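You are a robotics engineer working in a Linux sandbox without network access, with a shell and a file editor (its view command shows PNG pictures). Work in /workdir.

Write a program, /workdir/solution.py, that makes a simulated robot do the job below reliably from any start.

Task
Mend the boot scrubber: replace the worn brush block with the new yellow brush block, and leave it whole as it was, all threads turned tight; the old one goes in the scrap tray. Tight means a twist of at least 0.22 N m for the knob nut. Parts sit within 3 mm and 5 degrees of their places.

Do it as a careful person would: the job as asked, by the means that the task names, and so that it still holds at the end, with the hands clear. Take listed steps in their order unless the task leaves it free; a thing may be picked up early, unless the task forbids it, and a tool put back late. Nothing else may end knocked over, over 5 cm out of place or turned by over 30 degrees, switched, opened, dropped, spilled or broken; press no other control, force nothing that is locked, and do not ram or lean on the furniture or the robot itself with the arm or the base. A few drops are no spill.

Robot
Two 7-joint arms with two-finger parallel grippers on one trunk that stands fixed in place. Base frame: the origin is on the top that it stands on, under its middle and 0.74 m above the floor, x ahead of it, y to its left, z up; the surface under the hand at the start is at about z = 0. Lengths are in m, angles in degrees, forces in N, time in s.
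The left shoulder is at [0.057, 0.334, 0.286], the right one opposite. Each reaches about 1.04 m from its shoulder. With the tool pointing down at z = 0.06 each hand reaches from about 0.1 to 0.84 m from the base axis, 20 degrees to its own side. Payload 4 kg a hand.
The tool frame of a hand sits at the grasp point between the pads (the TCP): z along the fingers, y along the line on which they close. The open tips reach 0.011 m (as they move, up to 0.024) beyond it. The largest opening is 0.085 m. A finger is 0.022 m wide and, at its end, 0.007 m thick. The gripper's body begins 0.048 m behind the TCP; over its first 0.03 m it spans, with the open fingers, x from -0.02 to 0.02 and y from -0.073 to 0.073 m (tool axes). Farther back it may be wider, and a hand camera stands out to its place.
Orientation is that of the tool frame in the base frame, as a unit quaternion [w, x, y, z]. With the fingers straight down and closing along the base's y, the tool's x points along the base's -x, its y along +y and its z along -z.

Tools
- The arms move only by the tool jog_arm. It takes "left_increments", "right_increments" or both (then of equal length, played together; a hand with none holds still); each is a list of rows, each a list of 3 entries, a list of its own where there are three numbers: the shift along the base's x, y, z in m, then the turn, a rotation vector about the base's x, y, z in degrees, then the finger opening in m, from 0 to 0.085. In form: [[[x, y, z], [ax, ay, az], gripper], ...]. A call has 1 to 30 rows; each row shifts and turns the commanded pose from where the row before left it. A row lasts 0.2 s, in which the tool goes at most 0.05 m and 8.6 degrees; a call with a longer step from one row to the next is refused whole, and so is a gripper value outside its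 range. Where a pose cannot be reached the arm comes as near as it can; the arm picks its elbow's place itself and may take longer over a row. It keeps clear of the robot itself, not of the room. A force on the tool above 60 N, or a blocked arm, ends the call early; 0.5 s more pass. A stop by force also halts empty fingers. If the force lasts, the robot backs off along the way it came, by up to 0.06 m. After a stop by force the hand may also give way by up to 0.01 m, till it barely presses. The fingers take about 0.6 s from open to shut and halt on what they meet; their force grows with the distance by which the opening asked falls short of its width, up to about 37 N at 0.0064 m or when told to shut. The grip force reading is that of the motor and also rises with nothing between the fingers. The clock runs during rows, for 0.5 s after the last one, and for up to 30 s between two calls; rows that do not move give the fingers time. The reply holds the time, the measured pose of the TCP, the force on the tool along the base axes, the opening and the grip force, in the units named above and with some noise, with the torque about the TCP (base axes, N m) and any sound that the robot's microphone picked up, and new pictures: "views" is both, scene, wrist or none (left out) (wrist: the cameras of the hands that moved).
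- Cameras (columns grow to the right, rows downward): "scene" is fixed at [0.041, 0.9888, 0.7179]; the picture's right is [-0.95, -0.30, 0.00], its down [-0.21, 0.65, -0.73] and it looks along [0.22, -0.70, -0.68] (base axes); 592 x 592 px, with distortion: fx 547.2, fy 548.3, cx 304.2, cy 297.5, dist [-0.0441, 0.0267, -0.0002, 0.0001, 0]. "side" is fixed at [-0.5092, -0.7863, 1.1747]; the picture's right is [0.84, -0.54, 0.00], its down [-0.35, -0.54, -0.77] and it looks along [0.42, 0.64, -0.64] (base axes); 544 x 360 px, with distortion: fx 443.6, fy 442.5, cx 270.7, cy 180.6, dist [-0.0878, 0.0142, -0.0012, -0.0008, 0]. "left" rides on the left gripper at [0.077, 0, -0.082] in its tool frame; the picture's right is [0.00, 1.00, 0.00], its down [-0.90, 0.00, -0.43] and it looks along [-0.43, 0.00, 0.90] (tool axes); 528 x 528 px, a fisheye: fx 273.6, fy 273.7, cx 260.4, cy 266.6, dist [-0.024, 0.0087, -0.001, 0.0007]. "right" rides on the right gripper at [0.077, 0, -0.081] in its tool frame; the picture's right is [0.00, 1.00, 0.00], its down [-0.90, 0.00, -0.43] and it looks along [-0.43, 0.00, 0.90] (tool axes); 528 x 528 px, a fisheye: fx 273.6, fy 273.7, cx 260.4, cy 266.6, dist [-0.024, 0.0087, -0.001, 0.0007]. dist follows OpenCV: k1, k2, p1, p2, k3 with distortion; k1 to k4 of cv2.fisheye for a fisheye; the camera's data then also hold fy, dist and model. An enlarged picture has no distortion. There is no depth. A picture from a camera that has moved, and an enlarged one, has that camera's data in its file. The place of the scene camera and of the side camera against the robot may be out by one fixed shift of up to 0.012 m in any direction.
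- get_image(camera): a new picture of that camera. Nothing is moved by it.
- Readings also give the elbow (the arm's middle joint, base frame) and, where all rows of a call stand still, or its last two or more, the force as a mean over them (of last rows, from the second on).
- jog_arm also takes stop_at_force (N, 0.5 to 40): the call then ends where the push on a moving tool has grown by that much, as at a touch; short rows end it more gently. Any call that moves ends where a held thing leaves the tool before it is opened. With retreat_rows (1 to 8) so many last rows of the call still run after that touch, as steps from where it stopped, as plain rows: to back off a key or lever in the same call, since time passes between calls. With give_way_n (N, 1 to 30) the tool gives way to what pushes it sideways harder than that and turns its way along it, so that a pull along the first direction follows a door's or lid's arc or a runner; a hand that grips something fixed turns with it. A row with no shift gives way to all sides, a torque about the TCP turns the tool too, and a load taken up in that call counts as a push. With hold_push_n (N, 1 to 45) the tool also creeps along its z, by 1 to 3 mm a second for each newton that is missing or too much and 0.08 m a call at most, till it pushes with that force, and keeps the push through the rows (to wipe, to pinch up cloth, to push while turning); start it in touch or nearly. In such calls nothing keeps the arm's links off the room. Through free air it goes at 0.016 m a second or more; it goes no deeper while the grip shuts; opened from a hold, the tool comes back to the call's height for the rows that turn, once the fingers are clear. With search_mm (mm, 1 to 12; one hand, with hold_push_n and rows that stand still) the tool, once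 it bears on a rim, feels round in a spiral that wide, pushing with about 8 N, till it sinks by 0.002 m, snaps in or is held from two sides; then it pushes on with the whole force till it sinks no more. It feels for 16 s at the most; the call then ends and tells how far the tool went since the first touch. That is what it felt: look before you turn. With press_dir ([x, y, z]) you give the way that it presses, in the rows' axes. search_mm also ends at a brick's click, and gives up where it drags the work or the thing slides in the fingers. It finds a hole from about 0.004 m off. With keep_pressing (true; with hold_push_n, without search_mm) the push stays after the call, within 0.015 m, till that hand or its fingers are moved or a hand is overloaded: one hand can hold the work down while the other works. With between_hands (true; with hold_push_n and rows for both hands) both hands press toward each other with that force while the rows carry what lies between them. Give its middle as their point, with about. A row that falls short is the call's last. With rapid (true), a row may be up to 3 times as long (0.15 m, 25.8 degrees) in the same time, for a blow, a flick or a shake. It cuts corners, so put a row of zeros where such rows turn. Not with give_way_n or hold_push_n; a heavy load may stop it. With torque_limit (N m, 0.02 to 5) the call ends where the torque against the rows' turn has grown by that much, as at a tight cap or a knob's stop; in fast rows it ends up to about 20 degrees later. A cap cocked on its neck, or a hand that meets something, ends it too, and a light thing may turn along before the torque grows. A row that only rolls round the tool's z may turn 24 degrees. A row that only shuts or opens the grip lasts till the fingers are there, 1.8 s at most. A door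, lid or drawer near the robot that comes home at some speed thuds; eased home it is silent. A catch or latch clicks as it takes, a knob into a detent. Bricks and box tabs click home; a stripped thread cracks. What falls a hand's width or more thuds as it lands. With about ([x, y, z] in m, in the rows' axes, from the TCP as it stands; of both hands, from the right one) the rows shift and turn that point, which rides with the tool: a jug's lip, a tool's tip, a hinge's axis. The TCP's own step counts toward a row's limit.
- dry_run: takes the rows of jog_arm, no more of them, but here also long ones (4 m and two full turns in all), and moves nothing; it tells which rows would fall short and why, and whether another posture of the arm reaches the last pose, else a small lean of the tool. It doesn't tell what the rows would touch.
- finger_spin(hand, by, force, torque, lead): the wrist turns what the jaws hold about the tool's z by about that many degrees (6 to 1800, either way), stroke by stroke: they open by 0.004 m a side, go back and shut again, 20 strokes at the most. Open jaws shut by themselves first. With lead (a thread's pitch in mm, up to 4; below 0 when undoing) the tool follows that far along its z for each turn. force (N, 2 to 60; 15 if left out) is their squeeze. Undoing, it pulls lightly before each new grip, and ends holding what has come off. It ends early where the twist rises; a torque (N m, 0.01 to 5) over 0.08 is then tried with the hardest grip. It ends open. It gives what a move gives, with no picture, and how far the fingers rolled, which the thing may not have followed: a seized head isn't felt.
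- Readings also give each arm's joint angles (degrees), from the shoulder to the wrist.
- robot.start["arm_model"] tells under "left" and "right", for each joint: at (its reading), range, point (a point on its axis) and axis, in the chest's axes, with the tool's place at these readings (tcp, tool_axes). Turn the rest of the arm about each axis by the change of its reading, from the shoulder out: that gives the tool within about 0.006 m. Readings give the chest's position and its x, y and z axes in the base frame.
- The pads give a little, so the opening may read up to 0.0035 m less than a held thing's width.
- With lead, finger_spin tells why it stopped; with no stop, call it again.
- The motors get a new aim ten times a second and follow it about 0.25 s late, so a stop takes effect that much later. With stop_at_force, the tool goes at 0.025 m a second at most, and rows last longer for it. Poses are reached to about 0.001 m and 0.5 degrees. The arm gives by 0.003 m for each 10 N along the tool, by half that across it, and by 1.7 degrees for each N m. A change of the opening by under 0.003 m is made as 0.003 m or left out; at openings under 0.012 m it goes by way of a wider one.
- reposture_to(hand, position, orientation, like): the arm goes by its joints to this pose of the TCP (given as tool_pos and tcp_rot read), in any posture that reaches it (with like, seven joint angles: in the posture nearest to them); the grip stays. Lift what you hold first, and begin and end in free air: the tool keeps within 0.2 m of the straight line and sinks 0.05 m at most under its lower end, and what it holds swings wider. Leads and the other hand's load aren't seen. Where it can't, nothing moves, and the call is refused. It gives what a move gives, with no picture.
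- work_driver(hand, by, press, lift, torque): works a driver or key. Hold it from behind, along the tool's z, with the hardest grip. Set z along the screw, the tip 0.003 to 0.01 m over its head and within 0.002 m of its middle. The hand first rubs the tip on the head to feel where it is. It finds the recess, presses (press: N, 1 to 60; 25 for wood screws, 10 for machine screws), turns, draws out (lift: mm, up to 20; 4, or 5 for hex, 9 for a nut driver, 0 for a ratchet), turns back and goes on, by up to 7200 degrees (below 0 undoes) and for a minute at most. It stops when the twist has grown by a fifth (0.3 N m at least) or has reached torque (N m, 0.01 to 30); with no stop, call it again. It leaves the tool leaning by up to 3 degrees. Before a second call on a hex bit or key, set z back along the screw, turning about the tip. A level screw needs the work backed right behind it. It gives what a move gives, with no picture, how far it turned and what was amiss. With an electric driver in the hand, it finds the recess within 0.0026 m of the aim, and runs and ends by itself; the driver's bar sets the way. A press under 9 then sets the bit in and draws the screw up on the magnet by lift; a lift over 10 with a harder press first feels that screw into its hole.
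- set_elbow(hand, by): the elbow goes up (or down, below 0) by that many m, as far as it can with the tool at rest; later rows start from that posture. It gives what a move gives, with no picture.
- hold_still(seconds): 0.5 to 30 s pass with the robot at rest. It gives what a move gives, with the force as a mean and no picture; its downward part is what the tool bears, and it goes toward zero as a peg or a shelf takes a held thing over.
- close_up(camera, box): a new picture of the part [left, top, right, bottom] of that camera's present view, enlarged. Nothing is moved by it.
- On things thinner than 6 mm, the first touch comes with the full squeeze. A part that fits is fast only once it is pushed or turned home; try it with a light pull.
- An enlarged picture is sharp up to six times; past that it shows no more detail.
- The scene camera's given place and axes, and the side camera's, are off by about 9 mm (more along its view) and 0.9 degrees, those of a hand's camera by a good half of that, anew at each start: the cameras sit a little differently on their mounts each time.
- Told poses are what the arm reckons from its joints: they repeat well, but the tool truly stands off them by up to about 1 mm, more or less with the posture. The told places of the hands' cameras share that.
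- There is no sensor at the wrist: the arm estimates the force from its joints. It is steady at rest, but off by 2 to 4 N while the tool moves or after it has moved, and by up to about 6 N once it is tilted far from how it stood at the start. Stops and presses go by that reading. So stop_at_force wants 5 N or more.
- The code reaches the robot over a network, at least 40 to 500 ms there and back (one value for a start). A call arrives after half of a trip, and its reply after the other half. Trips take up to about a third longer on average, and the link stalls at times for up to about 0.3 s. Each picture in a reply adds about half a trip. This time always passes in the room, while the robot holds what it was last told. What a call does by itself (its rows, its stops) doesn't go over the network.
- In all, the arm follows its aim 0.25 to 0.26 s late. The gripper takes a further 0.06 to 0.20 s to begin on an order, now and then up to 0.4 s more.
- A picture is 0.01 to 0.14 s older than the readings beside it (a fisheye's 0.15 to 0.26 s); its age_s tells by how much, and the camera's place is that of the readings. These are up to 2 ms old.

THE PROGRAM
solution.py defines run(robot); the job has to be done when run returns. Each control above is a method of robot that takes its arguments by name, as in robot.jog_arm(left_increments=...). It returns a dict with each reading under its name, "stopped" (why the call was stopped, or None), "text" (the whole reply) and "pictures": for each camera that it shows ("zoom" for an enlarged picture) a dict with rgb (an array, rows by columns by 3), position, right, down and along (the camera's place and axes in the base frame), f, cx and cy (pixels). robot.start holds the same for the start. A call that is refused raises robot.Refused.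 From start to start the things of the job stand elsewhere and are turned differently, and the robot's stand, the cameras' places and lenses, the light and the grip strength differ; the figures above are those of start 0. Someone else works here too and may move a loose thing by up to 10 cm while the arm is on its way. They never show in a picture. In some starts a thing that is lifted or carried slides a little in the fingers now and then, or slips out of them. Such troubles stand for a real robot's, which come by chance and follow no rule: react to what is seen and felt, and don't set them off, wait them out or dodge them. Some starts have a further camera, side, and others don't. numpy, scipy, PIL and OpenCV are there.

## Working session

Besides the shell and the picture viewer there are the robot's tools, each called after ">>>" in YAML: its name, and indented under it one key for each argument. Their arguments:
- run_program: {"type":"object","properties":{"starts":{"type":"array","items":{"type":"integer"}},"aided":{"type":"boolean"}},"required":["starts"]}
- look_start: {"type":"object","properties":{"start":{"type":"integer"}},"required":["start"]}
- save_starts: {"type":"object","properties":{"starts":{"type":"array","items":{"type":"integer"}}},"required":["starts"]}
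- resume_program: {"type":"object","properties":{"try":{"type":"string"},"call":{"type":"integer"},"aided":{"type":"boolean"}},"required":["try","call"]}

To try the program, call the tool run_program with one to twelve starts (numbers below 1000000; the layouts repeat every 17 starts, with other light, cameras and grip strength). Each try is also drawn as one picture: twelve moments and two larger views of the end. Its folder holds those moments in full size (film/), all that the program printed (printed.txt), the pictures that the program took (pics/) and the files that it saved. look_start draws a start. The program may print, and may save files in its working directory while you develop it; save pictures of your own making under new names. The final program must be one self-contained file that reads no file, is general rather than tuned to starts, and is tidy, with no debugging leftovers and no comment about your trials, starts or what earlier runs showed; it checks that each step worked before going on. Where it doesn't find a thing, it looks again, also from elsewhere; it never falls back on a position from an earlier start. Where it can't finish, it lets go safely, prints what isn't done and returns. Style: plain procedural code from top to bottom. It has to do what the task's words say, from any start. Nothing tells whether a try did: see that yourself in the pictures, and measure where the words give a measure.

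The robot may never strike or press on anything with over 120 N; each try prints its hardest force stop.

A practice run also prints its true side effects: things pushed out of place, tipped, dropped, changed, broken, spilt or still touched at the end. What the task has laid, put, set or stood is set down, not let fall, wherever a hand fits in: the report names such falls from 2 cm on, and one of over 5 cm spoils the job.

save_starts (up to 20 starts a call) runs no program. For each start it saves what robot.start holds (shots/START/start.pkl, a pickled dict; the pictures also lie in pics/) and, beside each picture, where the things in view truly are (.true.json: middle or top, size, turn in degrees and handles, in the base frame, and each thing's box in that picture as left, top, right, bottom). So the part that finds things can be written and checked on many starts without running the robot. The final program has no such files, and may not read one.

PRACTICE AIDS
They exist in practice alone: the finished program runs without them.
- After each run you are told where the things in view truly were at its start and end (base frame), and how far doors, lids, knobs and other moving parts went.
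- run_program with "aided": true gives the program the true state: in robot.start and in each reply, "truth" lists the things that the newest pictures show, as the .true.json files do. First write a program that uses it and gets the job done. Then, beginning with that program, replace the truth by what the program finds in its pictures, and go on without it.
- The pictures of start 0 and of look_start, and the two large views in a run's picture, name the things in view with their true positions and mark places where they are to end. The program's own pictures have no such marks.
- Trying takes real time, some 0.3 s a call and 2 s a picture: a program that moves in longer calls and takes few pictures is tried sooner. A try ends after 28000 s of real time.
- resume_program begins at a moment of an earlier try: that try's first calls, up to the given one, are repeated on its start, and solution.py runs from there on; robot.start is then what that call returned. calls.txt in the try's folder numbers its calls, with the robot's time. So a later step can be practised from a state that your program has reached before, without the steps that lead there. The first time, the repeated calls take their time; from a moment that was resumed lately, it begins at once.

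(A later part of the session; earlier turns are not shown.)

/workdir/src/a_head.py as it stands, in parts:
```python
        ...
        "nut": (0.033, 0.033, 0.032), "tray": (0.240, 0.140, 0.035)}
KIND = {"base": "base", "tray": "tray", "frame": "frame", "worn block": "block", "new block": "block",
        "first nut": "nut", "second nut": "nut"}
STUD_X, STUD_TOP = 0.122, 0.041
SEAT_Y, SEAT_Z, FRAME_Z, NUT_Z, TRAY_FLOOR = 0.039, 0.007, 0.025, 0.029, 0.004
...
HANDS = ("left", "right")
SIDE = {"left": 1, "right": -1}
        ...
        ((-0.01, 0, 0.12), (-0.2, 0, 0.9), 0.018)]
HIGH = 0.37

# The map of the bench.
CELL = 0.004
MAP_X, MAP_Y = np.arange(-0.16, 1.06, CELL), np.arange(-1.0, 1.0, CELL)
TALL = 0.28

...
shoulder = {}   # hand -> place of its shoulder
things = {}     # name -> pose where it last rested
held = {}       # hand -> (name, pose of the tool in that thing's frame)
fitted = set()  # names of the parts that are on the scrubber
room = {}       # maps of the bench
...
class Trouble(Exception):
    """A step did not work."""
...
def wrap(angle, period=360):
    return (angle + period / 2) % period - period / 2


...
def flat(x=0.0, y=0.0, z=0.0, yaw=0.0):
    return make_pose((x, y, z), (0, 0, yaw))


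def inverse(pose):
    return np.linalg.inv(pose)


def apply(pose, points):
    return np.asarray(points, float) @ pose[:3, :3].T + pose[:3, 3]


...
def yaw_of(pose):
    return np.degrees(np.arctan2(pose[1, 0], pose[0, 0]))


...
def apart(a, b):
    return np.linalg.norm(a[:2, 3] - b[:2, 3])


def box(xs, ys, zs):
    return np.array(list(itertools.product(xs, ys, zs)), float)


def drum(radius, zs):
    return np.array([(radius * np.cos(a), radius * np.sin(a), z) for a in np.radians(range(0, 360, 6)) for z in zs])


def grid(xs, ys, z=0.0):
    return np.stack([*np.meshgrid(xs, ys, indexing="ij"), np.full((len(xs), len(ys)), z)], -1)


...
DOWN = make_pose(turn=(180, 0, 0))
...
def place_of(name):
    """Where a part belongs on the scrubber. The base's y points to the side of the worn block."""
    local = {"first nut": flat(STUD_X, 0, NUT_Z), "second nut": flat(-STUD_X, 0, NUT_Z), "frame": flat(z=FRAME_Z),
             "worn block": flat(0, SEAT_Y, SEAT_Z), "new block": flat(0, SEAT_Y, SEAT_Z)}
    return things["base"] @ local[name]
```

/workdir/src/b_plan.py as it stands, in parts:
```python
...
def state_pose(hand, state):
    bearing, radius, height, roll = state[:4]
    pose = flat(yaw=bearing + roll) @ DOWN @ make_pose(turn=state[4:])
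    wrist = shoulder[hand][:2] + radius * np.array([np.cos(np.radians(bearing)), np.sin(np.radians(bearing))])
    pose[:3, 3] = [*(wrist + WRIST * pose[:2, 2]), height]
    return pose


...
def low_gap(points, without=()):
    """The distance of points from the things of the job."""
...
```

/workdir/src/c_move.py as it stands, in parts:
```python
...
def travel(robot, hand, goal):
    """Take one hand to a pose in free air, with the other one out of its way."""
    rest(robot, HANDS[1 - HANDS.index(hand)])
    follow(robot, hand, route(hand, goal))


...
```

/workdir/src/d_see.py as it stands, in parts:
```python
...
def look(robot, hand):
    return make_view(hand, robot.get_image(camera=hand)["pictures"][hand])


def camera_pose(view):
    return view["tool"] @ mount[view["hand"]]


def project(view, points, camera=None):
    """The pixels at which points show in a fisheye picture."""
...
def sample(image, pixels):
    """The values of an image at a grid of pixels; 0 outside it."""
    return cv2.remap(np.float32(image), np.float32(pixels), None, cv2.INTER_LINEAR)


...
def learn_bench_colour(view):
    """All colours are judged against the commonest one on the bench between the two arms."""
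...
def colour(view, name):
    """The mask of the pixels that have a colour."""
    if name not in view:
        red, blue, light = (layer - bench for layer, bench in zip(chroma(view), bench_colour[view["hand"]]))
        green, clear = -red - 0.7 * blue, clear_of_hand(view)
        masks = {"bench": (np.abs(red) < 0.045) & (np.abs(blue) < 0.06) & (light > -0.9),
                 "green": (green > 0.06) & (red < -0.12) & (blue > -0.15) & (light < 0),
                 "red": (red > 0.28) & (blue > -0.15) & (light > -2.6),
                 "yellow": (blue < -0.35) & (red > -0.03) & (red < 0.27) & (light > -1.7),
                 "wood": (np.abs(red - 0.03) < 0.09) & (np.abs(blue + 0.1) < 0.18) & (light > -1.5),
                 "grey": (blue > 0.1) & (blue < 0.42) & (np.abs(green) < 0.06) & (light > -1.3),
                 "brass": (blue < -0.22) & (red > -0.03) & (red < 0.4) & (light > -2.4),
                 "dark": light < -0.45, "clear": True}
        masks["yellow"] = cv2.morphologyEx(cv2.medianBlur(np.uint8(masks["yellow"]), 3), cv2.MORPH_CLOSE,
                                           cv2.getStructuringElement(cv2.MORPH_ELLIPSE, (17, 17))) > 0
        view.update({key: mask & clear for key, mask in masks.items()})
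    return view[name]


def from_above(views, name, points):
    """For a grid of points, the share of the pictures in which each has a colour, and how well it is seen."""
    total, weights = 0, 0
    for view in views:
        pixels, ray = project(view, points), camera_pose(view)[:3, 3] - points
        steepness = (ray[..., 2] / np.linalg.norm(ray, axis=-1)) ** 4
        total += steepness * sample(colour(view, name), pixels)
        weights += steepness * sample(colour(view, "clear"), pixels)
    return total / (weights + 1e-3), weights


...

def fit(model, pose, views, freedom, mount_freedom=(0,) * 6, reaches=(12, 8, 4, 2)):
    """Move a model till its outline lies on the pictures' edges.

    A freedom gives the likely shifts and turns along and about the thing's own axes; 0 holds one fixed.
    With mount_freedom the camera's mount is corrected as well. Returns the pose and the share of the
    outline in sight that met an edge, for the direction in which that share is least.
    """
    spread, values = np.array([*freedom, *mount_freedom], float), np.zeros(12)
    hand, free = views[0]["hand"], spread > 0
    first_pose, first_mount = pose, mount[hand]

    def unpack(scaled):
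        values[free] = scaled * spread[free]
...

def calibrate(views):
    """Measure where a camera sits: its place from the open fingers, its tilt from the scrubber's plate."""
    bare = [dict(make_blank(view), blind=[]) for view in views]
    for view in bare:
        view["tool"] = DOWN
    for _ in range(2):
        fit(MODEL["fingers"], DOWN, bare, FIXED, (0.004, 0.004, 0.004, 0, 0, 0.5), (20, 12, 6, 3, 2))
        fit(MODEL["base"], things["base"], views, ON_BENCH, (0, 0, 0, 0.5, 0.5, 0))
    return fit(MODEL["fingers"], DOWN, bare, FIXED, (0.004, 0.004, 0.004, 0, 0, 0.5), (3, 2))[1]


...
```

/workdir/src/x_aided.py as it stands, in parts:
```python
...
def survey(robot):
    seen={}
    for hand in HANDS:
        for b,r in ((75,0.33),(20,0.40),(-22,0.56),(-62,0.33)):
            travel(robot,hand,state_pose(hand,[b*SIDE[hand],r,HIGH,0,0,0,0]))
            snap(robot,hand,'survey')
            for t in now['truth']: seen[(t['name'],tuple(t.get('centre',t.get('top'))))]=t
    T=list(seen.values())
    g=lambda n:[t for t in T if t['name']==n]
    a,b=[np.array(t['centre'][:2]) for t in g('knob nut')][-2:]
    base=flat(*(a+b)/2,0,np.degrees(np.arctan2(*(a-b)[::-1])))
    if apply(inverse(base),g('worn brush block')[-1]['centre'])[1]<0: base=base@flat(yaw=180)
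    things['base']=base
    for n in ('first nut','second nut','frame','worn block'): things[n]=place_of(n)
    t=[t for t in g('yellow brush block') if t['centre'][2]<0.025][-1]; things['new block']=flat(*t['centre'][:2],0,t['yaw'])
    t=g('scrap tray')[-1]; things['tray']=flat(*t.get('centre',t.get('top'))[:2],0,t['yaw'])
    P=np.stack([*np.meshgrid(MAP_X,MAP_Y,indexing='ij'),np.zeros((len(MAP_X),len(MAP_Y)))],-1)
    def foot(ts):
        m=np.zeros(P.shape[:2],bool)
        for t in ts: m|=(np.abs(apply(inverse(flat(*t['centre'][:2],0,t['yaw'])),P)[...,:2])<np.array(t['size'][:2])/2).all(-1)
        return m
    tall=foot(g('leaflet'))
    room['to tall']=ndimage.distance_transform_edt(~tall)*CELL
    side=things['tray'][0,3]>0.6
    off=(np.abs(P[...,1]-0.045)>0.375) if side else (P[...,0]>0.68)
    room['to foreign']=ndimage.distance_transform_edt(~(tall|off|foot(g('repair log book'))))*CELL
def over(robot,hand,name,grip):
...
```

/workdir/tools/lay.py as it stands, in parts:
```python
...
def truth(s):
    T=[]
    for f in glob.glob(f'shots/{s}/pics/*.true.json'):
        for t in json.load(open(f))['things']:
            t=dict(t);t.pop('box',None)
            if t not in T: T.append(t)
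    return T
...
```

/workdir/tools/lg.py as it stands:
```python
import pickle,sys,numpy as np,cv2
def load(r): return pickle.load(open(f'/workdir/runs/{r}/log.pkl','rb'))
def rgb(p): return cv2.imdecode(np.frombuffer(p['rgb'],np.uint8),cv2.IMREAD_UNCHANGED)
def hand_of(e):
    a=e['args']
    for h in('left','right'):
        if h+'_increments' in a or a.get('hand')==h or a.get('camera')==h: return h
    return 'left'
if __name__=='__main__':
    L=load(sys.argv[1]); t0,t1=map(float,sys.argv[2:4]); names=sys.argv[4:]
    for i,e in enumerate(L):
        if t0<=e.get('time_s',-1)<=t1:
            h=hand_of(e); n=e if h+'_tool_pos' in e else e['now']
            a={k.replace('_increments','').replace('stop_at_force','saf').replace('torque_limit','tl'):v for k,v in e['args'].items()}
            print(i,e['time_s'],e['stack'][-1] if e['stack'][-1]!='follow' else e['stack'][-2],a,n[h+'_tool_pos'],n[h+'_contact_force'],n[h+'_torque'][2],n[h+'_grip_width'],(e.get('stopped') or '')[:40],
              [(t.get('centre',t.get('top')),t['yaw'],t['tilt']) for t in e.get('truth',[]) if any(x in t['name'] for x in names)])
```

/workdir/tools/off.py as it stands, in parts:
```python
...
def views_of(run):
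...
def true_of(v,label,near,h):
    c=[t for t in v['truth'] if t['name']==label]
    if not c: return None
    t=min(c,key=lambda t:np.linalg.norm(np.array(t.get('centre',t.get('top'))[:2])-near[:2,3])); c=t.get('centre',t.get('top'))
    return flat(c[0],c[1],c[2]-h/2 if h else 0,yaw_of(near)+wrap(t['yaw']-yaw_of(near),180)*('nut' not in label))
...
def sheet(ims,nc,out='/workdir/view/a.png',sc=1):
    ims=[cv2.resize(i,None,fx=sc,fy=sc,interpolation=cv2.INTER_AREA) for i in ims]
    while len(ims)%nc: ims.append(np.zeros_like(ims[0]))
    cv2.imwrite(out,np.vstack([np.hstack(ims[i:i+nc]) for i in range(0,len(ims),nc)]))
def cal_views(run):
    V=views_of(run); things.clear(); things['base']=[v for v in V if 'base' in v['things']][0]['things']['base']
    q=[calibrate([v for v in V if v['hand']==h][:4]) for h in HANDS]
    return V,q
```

```bash
cd /workdir && mkdir -p old && cp -r src old/src_aided && rm src/x_aided.py && python3 - <<'EOF'
p='/workdir/src/d_see.py'; s=open(p).read()
a=s.index('def calibrate(')
s=s[:a]
s=s.replace('''def camera_pose(view):''','''def with_blind(view, solids):
    """A copy of a view in which other solids, given in the tool's frame, hide parts of the picture."""
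    return {"blind": solids, **{key: view[key] for key in ("hand", "tool", "rgb", "focal", "middle", "dist")}}


def camera_pose(view):''').replace("mount_freedom=(0,) * 6","mount_freedom=FIXED")
head='''# ---------------------------------------------------------------- what the things look like

# Convex solids from front to back, each with its own colour and the one round it (None: any other).
# A solid without a colour only hides what lies behind it.
TUFTS = np.vstack([box((-0.067, 0.067), (-0.019, 0.019), (0.018,)), box((-0.068, 0.068), (-0.0205, 0.0205), (0.043,))])
WOOD = box((-0.09, 0.09), (-0.025, 0.025), (0, 0.018))
FIN = np.vstack([box((-0.073, 0.073), (-0.005, 0.005), (0, 0.02)), box((-0.0585, 0.0585), (-0.005, 0.005), (0.046,))])
MODEL = {
    "fingers": [("dark", None, np.vstack([box((-0.0104, 0.0088), (side * 0.0425, side * 0.0485), (0.0093,)),
                                          box((-0.0106, 0), (side * 0.0425,), (-0.028,))])) for side in (-1, 1)],
    "base": [("green", "bench", box((-0.15, 0.15), (-0.085, 0.085), (0, 0.007)))],
    "tray": [("grey", "bench", box((-0.12, 0.12), (-0.07, 0.07), (0, 0.035)))],
    "nut": [("red", None, drum(0.0165, (0.018, 0.032))), ("brass", None, drum(0.0105, (0, 0.018)))],
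    "frame": [(None, None, FIN)]
    + [("grey", None, box((end * 0.073, end * 0.089), (-0.066, 0.066), (0, 0.004))) for end in (-1, 1)]
    + [("grey", None, box((end * 0.089, end * 0.138), (-0.016, 0.016), (0, 0.004))) for end in (-1, 1)],
    "new block": [("yellow", None, TUFTS)],
    "worn block": [("brown", None, WOOD)],
    "block": [(None, None, TUFTS * [1.03, 1.1, 1]), ("wood", "green", WOOD)],
}

# How far a fit may shift and turn a thing along and about its own axes; 0 holds one fixed.
FIXED = (0, 0, 0, 0, 0, 0)
LYING = (0.01, 0.01, 0, 0, 0, 5)
SLIDING = (0.005, 0.002, 0.004, 0, 4, 0.5)
ANYHOW = (0.005, 0.005, 0.004, 3, 3, 3)


'''
s=s.replace('''                 "dark": light''','''                 "brown": (red > 0.02) & (red < 0.28) & (blue > -0.35) & (blue < 0.03) & (light < -0.6),
                 "dark": light''')
s=s.replace('''    A freedom gives the likely shifts and turns along and about the thing's own axes; 0 holds one fixed.
''','')
open(p,'w').write(head+s)
EOF
cat > src/e_find.py <<'EOF'
# ---------------------------------------------------------------- finding things

def model_of(name):
    """A block shows by its wood on the green plate, and by its own colour on the bench."""
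    return MODEL[name if name in MODEL and name not in fitted else KIND[name]]


def kept_block():
    return things["base"] @ flat(0, -SEAT_Y, SEAT_Z)


def only_for(name, view):
    """A view without the parts that the hand's load hides or in which a thing of the same colour shows."""
    hiding = []
    load, grip = held.get(view["hand"], (name, None))
    if load != name:
        hiding += [apply(inverse(grip), solid) for _, _, solid in MODEL[KIND[load]]]
    if name == "new block" and name not in fitted:
        hiding.append(apply(inverse(view["tool"]) @ kept_block(), TUFTS * [1.1, 1.3, 1.05]))
    if name in NUTS:
        other = things[NUTS[1 - NUTS.index(name)]]
        hiding.append(apply(inverse(view["tool"]) @ other, drum(0.021, (0, 0.034))))
    return with_blind(view, view["blind"] + hiding) if hiding else view


def note(name, pose):
    """Keep a thing's new pose. What is on the scrubber moves with it."""
    if name == "base":
        for part in fitted:
            things[part] = pose @ inverse(things["base"]) @ things[part]
    things[name] = pose


def track(name, views):
    """Measure a thing that lies about where it was. Returns whether it showed there."""
    pose, share = fit(model_of(name), things[name], [only_for(name, view) for view in views], LYING)
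    if share > ENOUGH:
        note(name, pose)
    return share > ENOUGH


def likely_poses(model, views, region):
    """The places in a region of the map at which a model's colour has its shape, the likeliest first."""
    shade = next(inside for inside, _, _ in model if inside)
    solids = [solid for inside, _, solid in model if inside == shade]
    half = int(np.abs(np.vstack(solids)).max() * 1.2 / CELL) + 6
    window = tuple(slice(max(0, span.min() - half), span.max() + half) for span in np.nonzero(region))
    xs, ys = MAP_X[window[0]], MAP_Y[window[1]]
    seen = from_above(views, shade, grid(xs, ys, np.vstack(solids)[:, 2].mean()))
    yaws, scores = np.arange(0, 180, 3), []
    for yaw in yaws:
        shape = np.zeros((2 * half + 1, 2 * half + 1), np.float32)
        for solid in solids:
            corners = np.int32(16 * (apply(flat(yaw=yaw), solid)[:, 1::-1] / CELL + half))
            cv2.fillConvexPoly(shape, cv2.convexHull(corners), 1, shift=4)
        rim = cv2.dilate(shape, np.ones((11, 11))) - cv2.dilate(shape, np.ones((3, 3)))
        scores.append(cv2.filter2D(seen, -1, shape / shape.sum() - 0.7 * rim / rim.sum()))
    best, poses = np.max(scores, 0) * region[window], []
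    while best.max() > 0.1 and len(poses) < 3:
        row, column = np.unravel_index(best.argmax(), best.shape)
        poses.append(flat(xs[row], ys[column], 0, yaws[np.argmax([score[row, column] for score in scores])]))
        best[np.hypot(*np.meshgrid(ys - ys[column], xs - xs[row])) < 0.04] = 0
    return poses


def search(name, views, radius=2.0):
    """Look for a thing on the bench, within a radius of where it was. Returns whether it showed."""
    was = things.get(name, flat())
    region = room["bench"] & (np.linalg.norm(grid(MAP_X, MAP_Y)[..., :2] - was[:2, 3], axis=2) < radius)
    views = [only_for(name, view) for view in views]
    for guess in likely_poses(model_of(name), views, region) if region.any() else ():
        pose, share = fit(model_of(name), guess, views, LYING)
        if share > ENOUGH:
            note(name, pose @ flat(yaw=180 * (abs(wrap(yaw_of(pose) - yaw_of(was))) > 90)))
            return True
    return False


def shows(name, views, radius):
    lying = "base" if name in fitted else name
    return (track(lying, views) or search(lying, views, radius)) and (name == lying or track(name, views))


def lookout(hand, bearing, radius):
    return state_pose(hand, [bearing * SIDE[hand], radius, HIGH, 0, 0, 0, 0])


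def find(robot, hand, name):
    """Find a thing from where the hand is, or else from high above the bench. Returns whether the hand stayed."""
    if shows(name, [look(robot, hand)], 0.16):
        return True
    places = [(one, lookout(one, *place)) for one in HANDS for place in LOOKOUTS + MORE_LOOKOUTS]
    places.sort(key=lambda place: apart(place[1], things[name]) + 0.15 * (place[0] != hand))
    for number, (one, pose) in enumerate(places[:10]):
        travel(robot, one, pose)
        if shows(name, [look(robot, one)], 0.2 + 0.1 * number):
            return False
    raise Trouble(f"the {name} is not to be seen")


def calibrate(views):
    """Measure where a hand's camera sits from the tips of the open fingers."""
    upright = [dict(with_blind(view, []), tool=DOWN) for view in views]
    if fit(MODEL["fingers"], DOWN, upright, FIXED, (0.004, 0.004, 0.004, 0, 0, 0.5), (24, 14, 8, 4, 2))[1] < 0.1:
        raise Trouble(f"the {views[0]['hand']} camera does not show its fingers")


def map_bench(views):
    """Mark where the bench is bare in any picture, and the outline of its top."""
    points = grid(MAP_X, MAP_Y)
    bare = np.any([sample(colour(view, "bench"), project(view, points)) > 0.5 for view in views], 0)
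    patches, _ = ndimage.label(ndimage.binary_opening(bare, iterations=2))
    sizes = np.bincount(patches.ravel())
    sizes[0] = 0
    near_main = ndimage.binary_dilation(patches == sizes.argmax(), iterations=int(0.2 / CELL))
    room["bare"] = np.isin(patches, [n for n in np.unique(patches[near_main]) if sizes[n] * CELL ** 2 > 0.004])
    outline_cells = cv2.convexHull(np.argwhere(room["bare"])[:, ::-1].astype(np.int32))
    room["bench"] = cv2.fillConvexPoly(np.zeros(bare.shape, np.uint8), outline_cells, 1) > 0


def map_strangers(views):
    """Map the distances from what does not belong to the job. What is pale among it counts as tall."""
    points = grid(MAP_X, MAP_Y)
    ours = low_gap(points.reshape(-1, 3)).reshape(points.shape[:2]) < 0.008
    foreign = ndimage.binary_opening(~room["bare"] & ~ours, iterations=3, border_value=1)
    feet = [np.hypot(*(points[..., :2] - foot[:2]).T).T < 0.08 for foot in (*shoulder.values(), (0, 0))]
    pale = foreign & (from_above(views, "grey", points) > 0.3) & ~np.any(feet, 0)
    tall = ndimage.binary_opening(ndimage.binary_closing(pale, iterations=4), iterations=8)
    tall = ndimage.binary_dilation(tall, iterations=8, mask=foreign & ~np.any(feet, 0))
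    room["to foreign"] = ndimage.distance_transform_edt(~foreign) * CELL
    room["to tall"] = ndimage.distance_transform_edt(~tall) * CELL


def read_bench(views):
    """Find the things of the job in pictures from above. Returns whether all of them showed."""
    map_bench(views)
    if not search("base", views):
        return False
    for hand in HANDS:
        own = [view for view in views if view["hand"] == hand]
        fit(MODEL["base"], things["base"], own, LYING, (0, 0, 0, 0.3, 0.3, 0))
        calibrate(own)
    seat = grid(np.linspace(-0.05, 0.05, 20), np.linspace(-0.012, 0.012, 8), 0.036)
    yellow = [from_above(views, "yellow", apply(pose, seat)).mean() for pose in (place_of("worn block"), kept_block())]
    if yellow[0] > yellow[1]:
        things["base"] = things["base"] @ flat(yaw=180)
    return abs(yellow[0] - yellow[1]) > 0.3 and search("tray", views) and search("new block", views)


def survey(robot):
    """Look the bench over with both hands' cameras."""
    views = []
    for places in (LOOKOUTS, MORE_LOOKOUTS):
        for hand in HANDS:
            for place in places:
                travel(robot, hand, lookout(hand, *place))
                views.append(look(robot, hand))
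            learn_bench_colour(views[-1])
            calibrate(views[-len(places):])
        if read_bench(views):
            fitted.update([*NUTS, "frame", "worn block"])
            things.update({name: place_of(name) for name in fitted})
            map_strangers(views)
            return
    raise Trouble("the scrubber, the tray and the new block are not all to be seen")


EOF
python3 - <<'EOF'
p='/workdir/src/d_see.py'; s=open(p).read()
s=s.replace('''the share of the pictures in which each has a colour, and how well it is seen."""''','''the share of the pictures in which each has a colour; steep looks count most."""''').replace("return total / (weights + 1e-3), weights","return total / (weights + 1e-3)")
s=s.replace("ANYHOW = (0.005, 0.005, 0.004, 3, 3, 3)\n","ANYHOW = (0.005, 0.005, 0.004, 3, 3, 3)\nENOUGH = 0.3    # the share of an outline that has to meet an edge\n")
open(p,'w').write(s)
p='/workdir/src/a_head.py'; s=open(p).read()
s=s.replace("HIGH = 0.37\n","HIGH = 0.37\n\n# Where the hands look at the bench from: bearing (outward) and radius from the shoulder.\nLOOKOUTS = [(75, 0.40), (22, 0.42), (-20, 0.56), (-64, 0.40)]\nMORE_LOOKOUTS = [(48, 0.50), (0, 0.44), (-42, 0.42), (-56, 0.52)]\n")
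s=s.replace('STUD_X, STUD_TOP','NUTS = ("first nut", "second nut")\nSTUD_X, STUD_TOP',1)
open(p,'w').write(s)
p='/workdir/tools/off.py'; s=open(p).read()
a=s.index('def cal_views')
s=s[:a]+'''def cal_views(run):
    V=views_of(run); things.clear(); fitted.clear(); held.clear(); S=V[:8]
    for h in HANDS: calibrate([v for v in S if v['hand']==h])
    ok=read_bench(S)
    return V,ok
'''
open(p,'w').write(s)
EOF
cat > /tmp/sv.py <<'EOF'
exec(open('/workdir/tools/off.py').read())
import time
ims=[]
for r in sys.argv[1:]:
    t0=time.time(); V,ok=cal_views(r); S=V[:8]; del V
    if 'base' in things:
        fitted.update([*NUTS, "frame", "worn block"]); things.update({name: place_of(name) for name in fitted}); map_strangers(S)
    import lay
    T=lay.truth(int(r.split('start')[1])%17); T=T if isinstance(T,list) else T
    v={'truth':T}; out=''
    for n,l,h in (('base','scrubber base',0),('tray','scrap tray',0),('new block','yellow brush block',.044),('worn block','worn brush block',.044)):
        if n in things: t=true_of(v,l,things[n],h); out+=' %s %.1f %.1f q%.2f'%(n,apart(t,things[n])*1000,wrap(yaw_of(t)-yaw_of(things[n])),fit(model_of(n),things[n],[only_for(n,u) for u in S],LYING,reaches=(2,))[1])
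    print(r,ok,out,'%.1fs'%(time.time()-t0))
    im=np.zeros((*room['bare'].shape,3),np.uint8); im[room['bench']]=70; im[room['bare']]=(140,180,210); im[room['to foreign']==0]//=2; im[room['to tall']==0]+=np.uint8([0,0,120])
    for t in T:
        c=t.get('centre',t.get('top')); P=apply(flat(c[0],c[1],0,t['yaw']),np.array([(-1,-1,0),(1,-1,0),(1,1,0),(-1,1,0)])*[*np.array(t['size'][:2])/2,0])
        cv2.polylines(im,[np.int32(np.rint((P[:,1::-1]-[MAP_Y[0],MAP_X[0]])/CELL))],True,(0,255,0))
    ims.append(im[::-1,::-1])
sheet(ims,3)
EOF
cat tools/lay.py | head -20; python3 /tmp/sv.py $(cd runs; ls -d 007*)
```

```text
import json,pickle,glob,sys
import numpy as np
from PIL import Image
def truth(s):
    T=[]
    for f in glob.glob(f'shots/{s}/pics/*.true.json'):
        for t in json.load(open(f))['things']:
            t=dict(t);t.pop('box',None)
            if t not in T: T.append(t)
    return T
if __name__=='__main__':
  for s in map(int,sys.argv[1:]):
    st=pickle.load(open(f'shots/{s}/start.pkl','rb'))
    print('==',s,list(st['pictures']),st['left_tool_pos'],st['right_tool_pos'],st['chest position'],st['pictures']['scene']['position'], st['arm_model']['left']['point'][0],st['arm_model']['right']['point'][0])
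    for t in sorted(truth(s),key=lambda t:t['name']):
        if 'centre' in t: print('  ',t['name'],t['centre'],t['size'],t['yaw'],t['foot_top_z'])
007_start17 True  base 2.9 -0.0 q0.48 tray 1.1 0.0 q0.43 new block 1.1 -2.0 q0.49 worn block 2.6 -0.0 q0.08 5.5s
007_start18 True  base 1.4 0.3 q0.67 tray 1.5 -1.0 q0.39 new block 3.9 1.0 q0.32 worn block 1.4 0.3 q0.06 5.5s
007_start22 True  base 2.0 -0.0 q0.63 tray 1.4 -0.2 q0.43 new block 3.7 -4.6 q0.41 worn block 2.4 -0.0 q0.03 4.7s
007_start24 True  base 2.4 0.1 q0.73 tray 1.0 -0.0 q0.53 new block 2.0 0.7 q0.42 worn block 1.8 0.1 q0.02 5.5s
007_start25 False  2.8s
007_start28 True  base 0.7 0.5 q0.51 tray 2.5 0.2 q0.48 new block 4.5 -1.6 q0.33 worn block 0.8 0.5 q0.07 4.5s
007_start30 True  base 2.6 -0.6 q0.48 tray 2.1 0.3 q0.46 new block 1.5 -3.1 q0.42 worn block 2.9 -0.6 q0.04 4.8s
007_start32 False  base 3.7 -0.5 q0.48 tray 2.2 0.1 q0.34 worn block 3.8 -0.5 q0.10 5.2s
```

```bash
cd /workdir && ls && ls src tools && wc -l src/* && cat src/a_head.py
```

```text
old
pics
runs
shots
solution.py
src
start0
tools
view
src:
a_head.py
b_plan.py
c_move.py
d_see.py
e_find.py
z_dev.py

tools:
e1.py
e2.py
e3.py
explib.py
geo.py
kin0.py
lay.py
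lg.py
mk.sh
mock.py
mont.py
off.py
pics.py
  154 src/a_head.py
  192 src/b_plan.py
   77 src/c_move.py
  224 src/d_see.py
  167 src/e_find.py
   34 src/z_dev.py
  848 total
"""Mend the boot scrubber: nuts off, frame off, change the worn brush block, frame on, nuts tight.

Poses are 4 x 4 matrices in the base frame. A thing's own frame lies in the middle of its underside,
with x along its length. Lengths are in m, angles in degrees.
"""
import itertools

import cv2
import numpy as np
from scipy import ndimage
from scipy.optimize import least_squares
from scipy.spatial.transform import Rotation

# The parts.
SIZE = {"base": (0.300, 0.170, 0.007), "block": (0.180, 0.050, 0.044), "frame": (0.276, 0.132, 0.046),
        "nut": (0.033, 0.033, 0.032), "tray": (0.240, 0.140, 0.035)}
KIND = {"base": "base", "tray": "tray", "frame": "frame", "worn block": "block", "new block": "block",
        "first nut": "nut", "second nut": "nut"}
NUTS = ("first nut", "second nut")
STUD_X, STUD_TOP = 0.122, 0.041
SEAT_Y, SEAT_Z, FRAME_Z, NUT_Z, TRAY_FLOOR = 0.039, 0.007, 0.025, 0.029, 0.004
PITCH, THREAD = 0.00125, 0.0075
TIGHT = 0.50

# How each kind is gripped: its width there, the height of the pads on it, the opening round it.
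WIDTH = {"block": 0.050, "frame": 0.008, "nut": 0.033}
PAD_Z = {"block": 0.014, "frame": 0.038, "nut": 0.024}
OPENING = {"block": 0.062, "frame": 0.026, "nut": 0.046}
WIDE = 0.085

# The robot.
HANDS = ("left", "right")
SIDE = {"left": 1, "right": -1}
WRIST = 0.3095
UPPER_ARM, FOREARM = 0.4208, 0.3144
NEAREST, FARTHEST = 0.252, 0.727
HAND_BALLS = np.array([[0, 0.045, -0.06, 0.025], [0, -0.045, -0.06, 0.025], [0, 0, -0.11, 0.047],
                       [0, 0, -0.17, 0.05], [0, 0, -0.24, 0.05], [0, 0, -0.31, 0.06],
                       [0.085, 0, -0.097, 0.025], [-0.052, 0, -0.10, 0.03],
                       [0.06, 0.03, -0.16, 0.028], [0.06, -0.03, -0.16, 0.028]])
MAST = [((0, 0, 0), (0, 0, 0.04), 0.05), ((-0.085, 0, 0.115), (0.05, 0, 0.115), 0.028),
        ((-0.01, 0, 0.12), (-0.2, 0, 0.9), 0.018)]
HIGH = 0.37

# Where the hands look at the bench from: bearing (outward) and radius from the shoulder.
LOOKOUTS = [(75, 0.40), (22, 0.42), (-20, 0.56), (-64, 0.40)]
MORE_LOOKOUTS = [(48, 0.50), (0, 0.44), (-42, 0.42), (-56, 0.52)]

# The map of the bench.
CELL = 0.004
MAP_X, MAP_Y = np.arange(-0.16, 1.06, CELL), np.arange(-1.0, 1.0, CELL)
TALL = 0.28

now = {}        # the newest readings
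aim = {}        # hand -> commanded pose
jaws = {}       # hand -> commanded opening
shoulder = {}   # hand -> place of its shoulder
things = {}     # name -> pose where it last rested
held = {}       # hand -> (name, pose of the tool in that thing's frame)
fitted = set()  # names of the parts that are on the scrubber
room = {}       # maps of the bench
told_mount = {}     # hand -> pose of its camera in the tool's frame, as the robot tells it
mount = {}      # hand -> the same, as measured
bench_colour = {}   # hand -> the bench's colour in its camera


class Trouble(Exception):
    """A step did not work."""


# ---------------------------------------------------------------- poses

def wrap(angle, period=360):
    return (angle + period / 2) % period - period / 2


def make_pose(position=(0, 0, 0), turn=(0, 0, 0)):
    pose = np.eye(4)
    pose[:3, :3] = cv2.Rodrigues(np.radians(np.array(turn, float)))[0]
    pose[:3, 3] = position
    return pose


def flat(x=0.0, y=0.0, z=0.0, yaw=0.0):
    return make_pose((x, y, z), (0, 0, yaw))


def inverse(pose):
    return np.linalg.inv(pose)


def apply(pose, points):
    return np.asarray(points, float) @ pose[:3, :3].T + pose[:3, 3]


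def raised(pose, by):
    return flat(z=by) @ pose


def turn_of(pose):
    return Rotation.from_matrix(pose[:3, :3]).as_rotvec(degrees=True)


def yaw_of(pose):
    return np.degrees(np.arctan2(pose[1, 0], pose[0, 0]))


def tilt_of(pose):
    return np.degrees(np.arccos(np.clip(pose[2, 2], -1, 1)))


def apart(a, b):
    return np.linalg.norm(a[:2, 3] - b[:2, 3])


def box(xs, ys, zs):
    return np.array(list(itertools.product(xs, ys, zs)), float)


def drum(radius, zs):
    return np.array([(radius * np.cos(a), radius * np.sin(a), z) for a in np.radians(range(0, 360, 6)) for z in zs])


def grid(xs, ys, z=0.0):
    return np.stack([*np.meshgrid(xs, ys, indexing="ij"), np.full((len(xs), len(ys)), z)], -1)


def tool_pose(hand):
    w, x, y, z = now[hand + "_tcp_rot"]
    return make_pose(now[hand + "_tool_pos"], Rotation.from_quat([x, y, z, w]).as_rotvec(degrees=True))


DOWN = make_pose(turn=(180, 0, 0))


def finger_tips(opening):
    """How far the finger tips reach beyond the TCP."""
    return np.sqrt(0.057 ** 2 - (opening / 2 - 0.0063) ** 2) - 0.0327


def grip_on(kind, yaw=0.0, lean=0.0, along=0.0):
    """The tool's pose in the frame of a thing that it grips. It leans about the line on which it closes."""
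    corner = 0.011 * abs(np.sin(np.radians(lean))) - 0.01 * (1 - np.cos(np.radians(lean)))
    pads = flat(along, 0, PAD_Z[kind] + (0 if kind == "nut" else corner), yaw)
    return pads @ DOWN @ make_pose(turn=(0, lean, 0)) @ flat(z=0.01 - finger_tips(WIDTH[kind]))


def place_of(name):
    """Where a part belongs on the scrubber. The base's y points to the side of the worn block."""
    local = {"first nut": flat(STUD_X, 0, NUT_Z), "second nut": flat(-STUD_X, 0, NUT_Z), "frame": flat(z=FRAME_Z),
             "worn block": flat(0, SEAT_Y, SEAT_Z), "new block": flat(0, SEAT_Y, SEAT_Z)}
    return things["base"] @ local[name]
```

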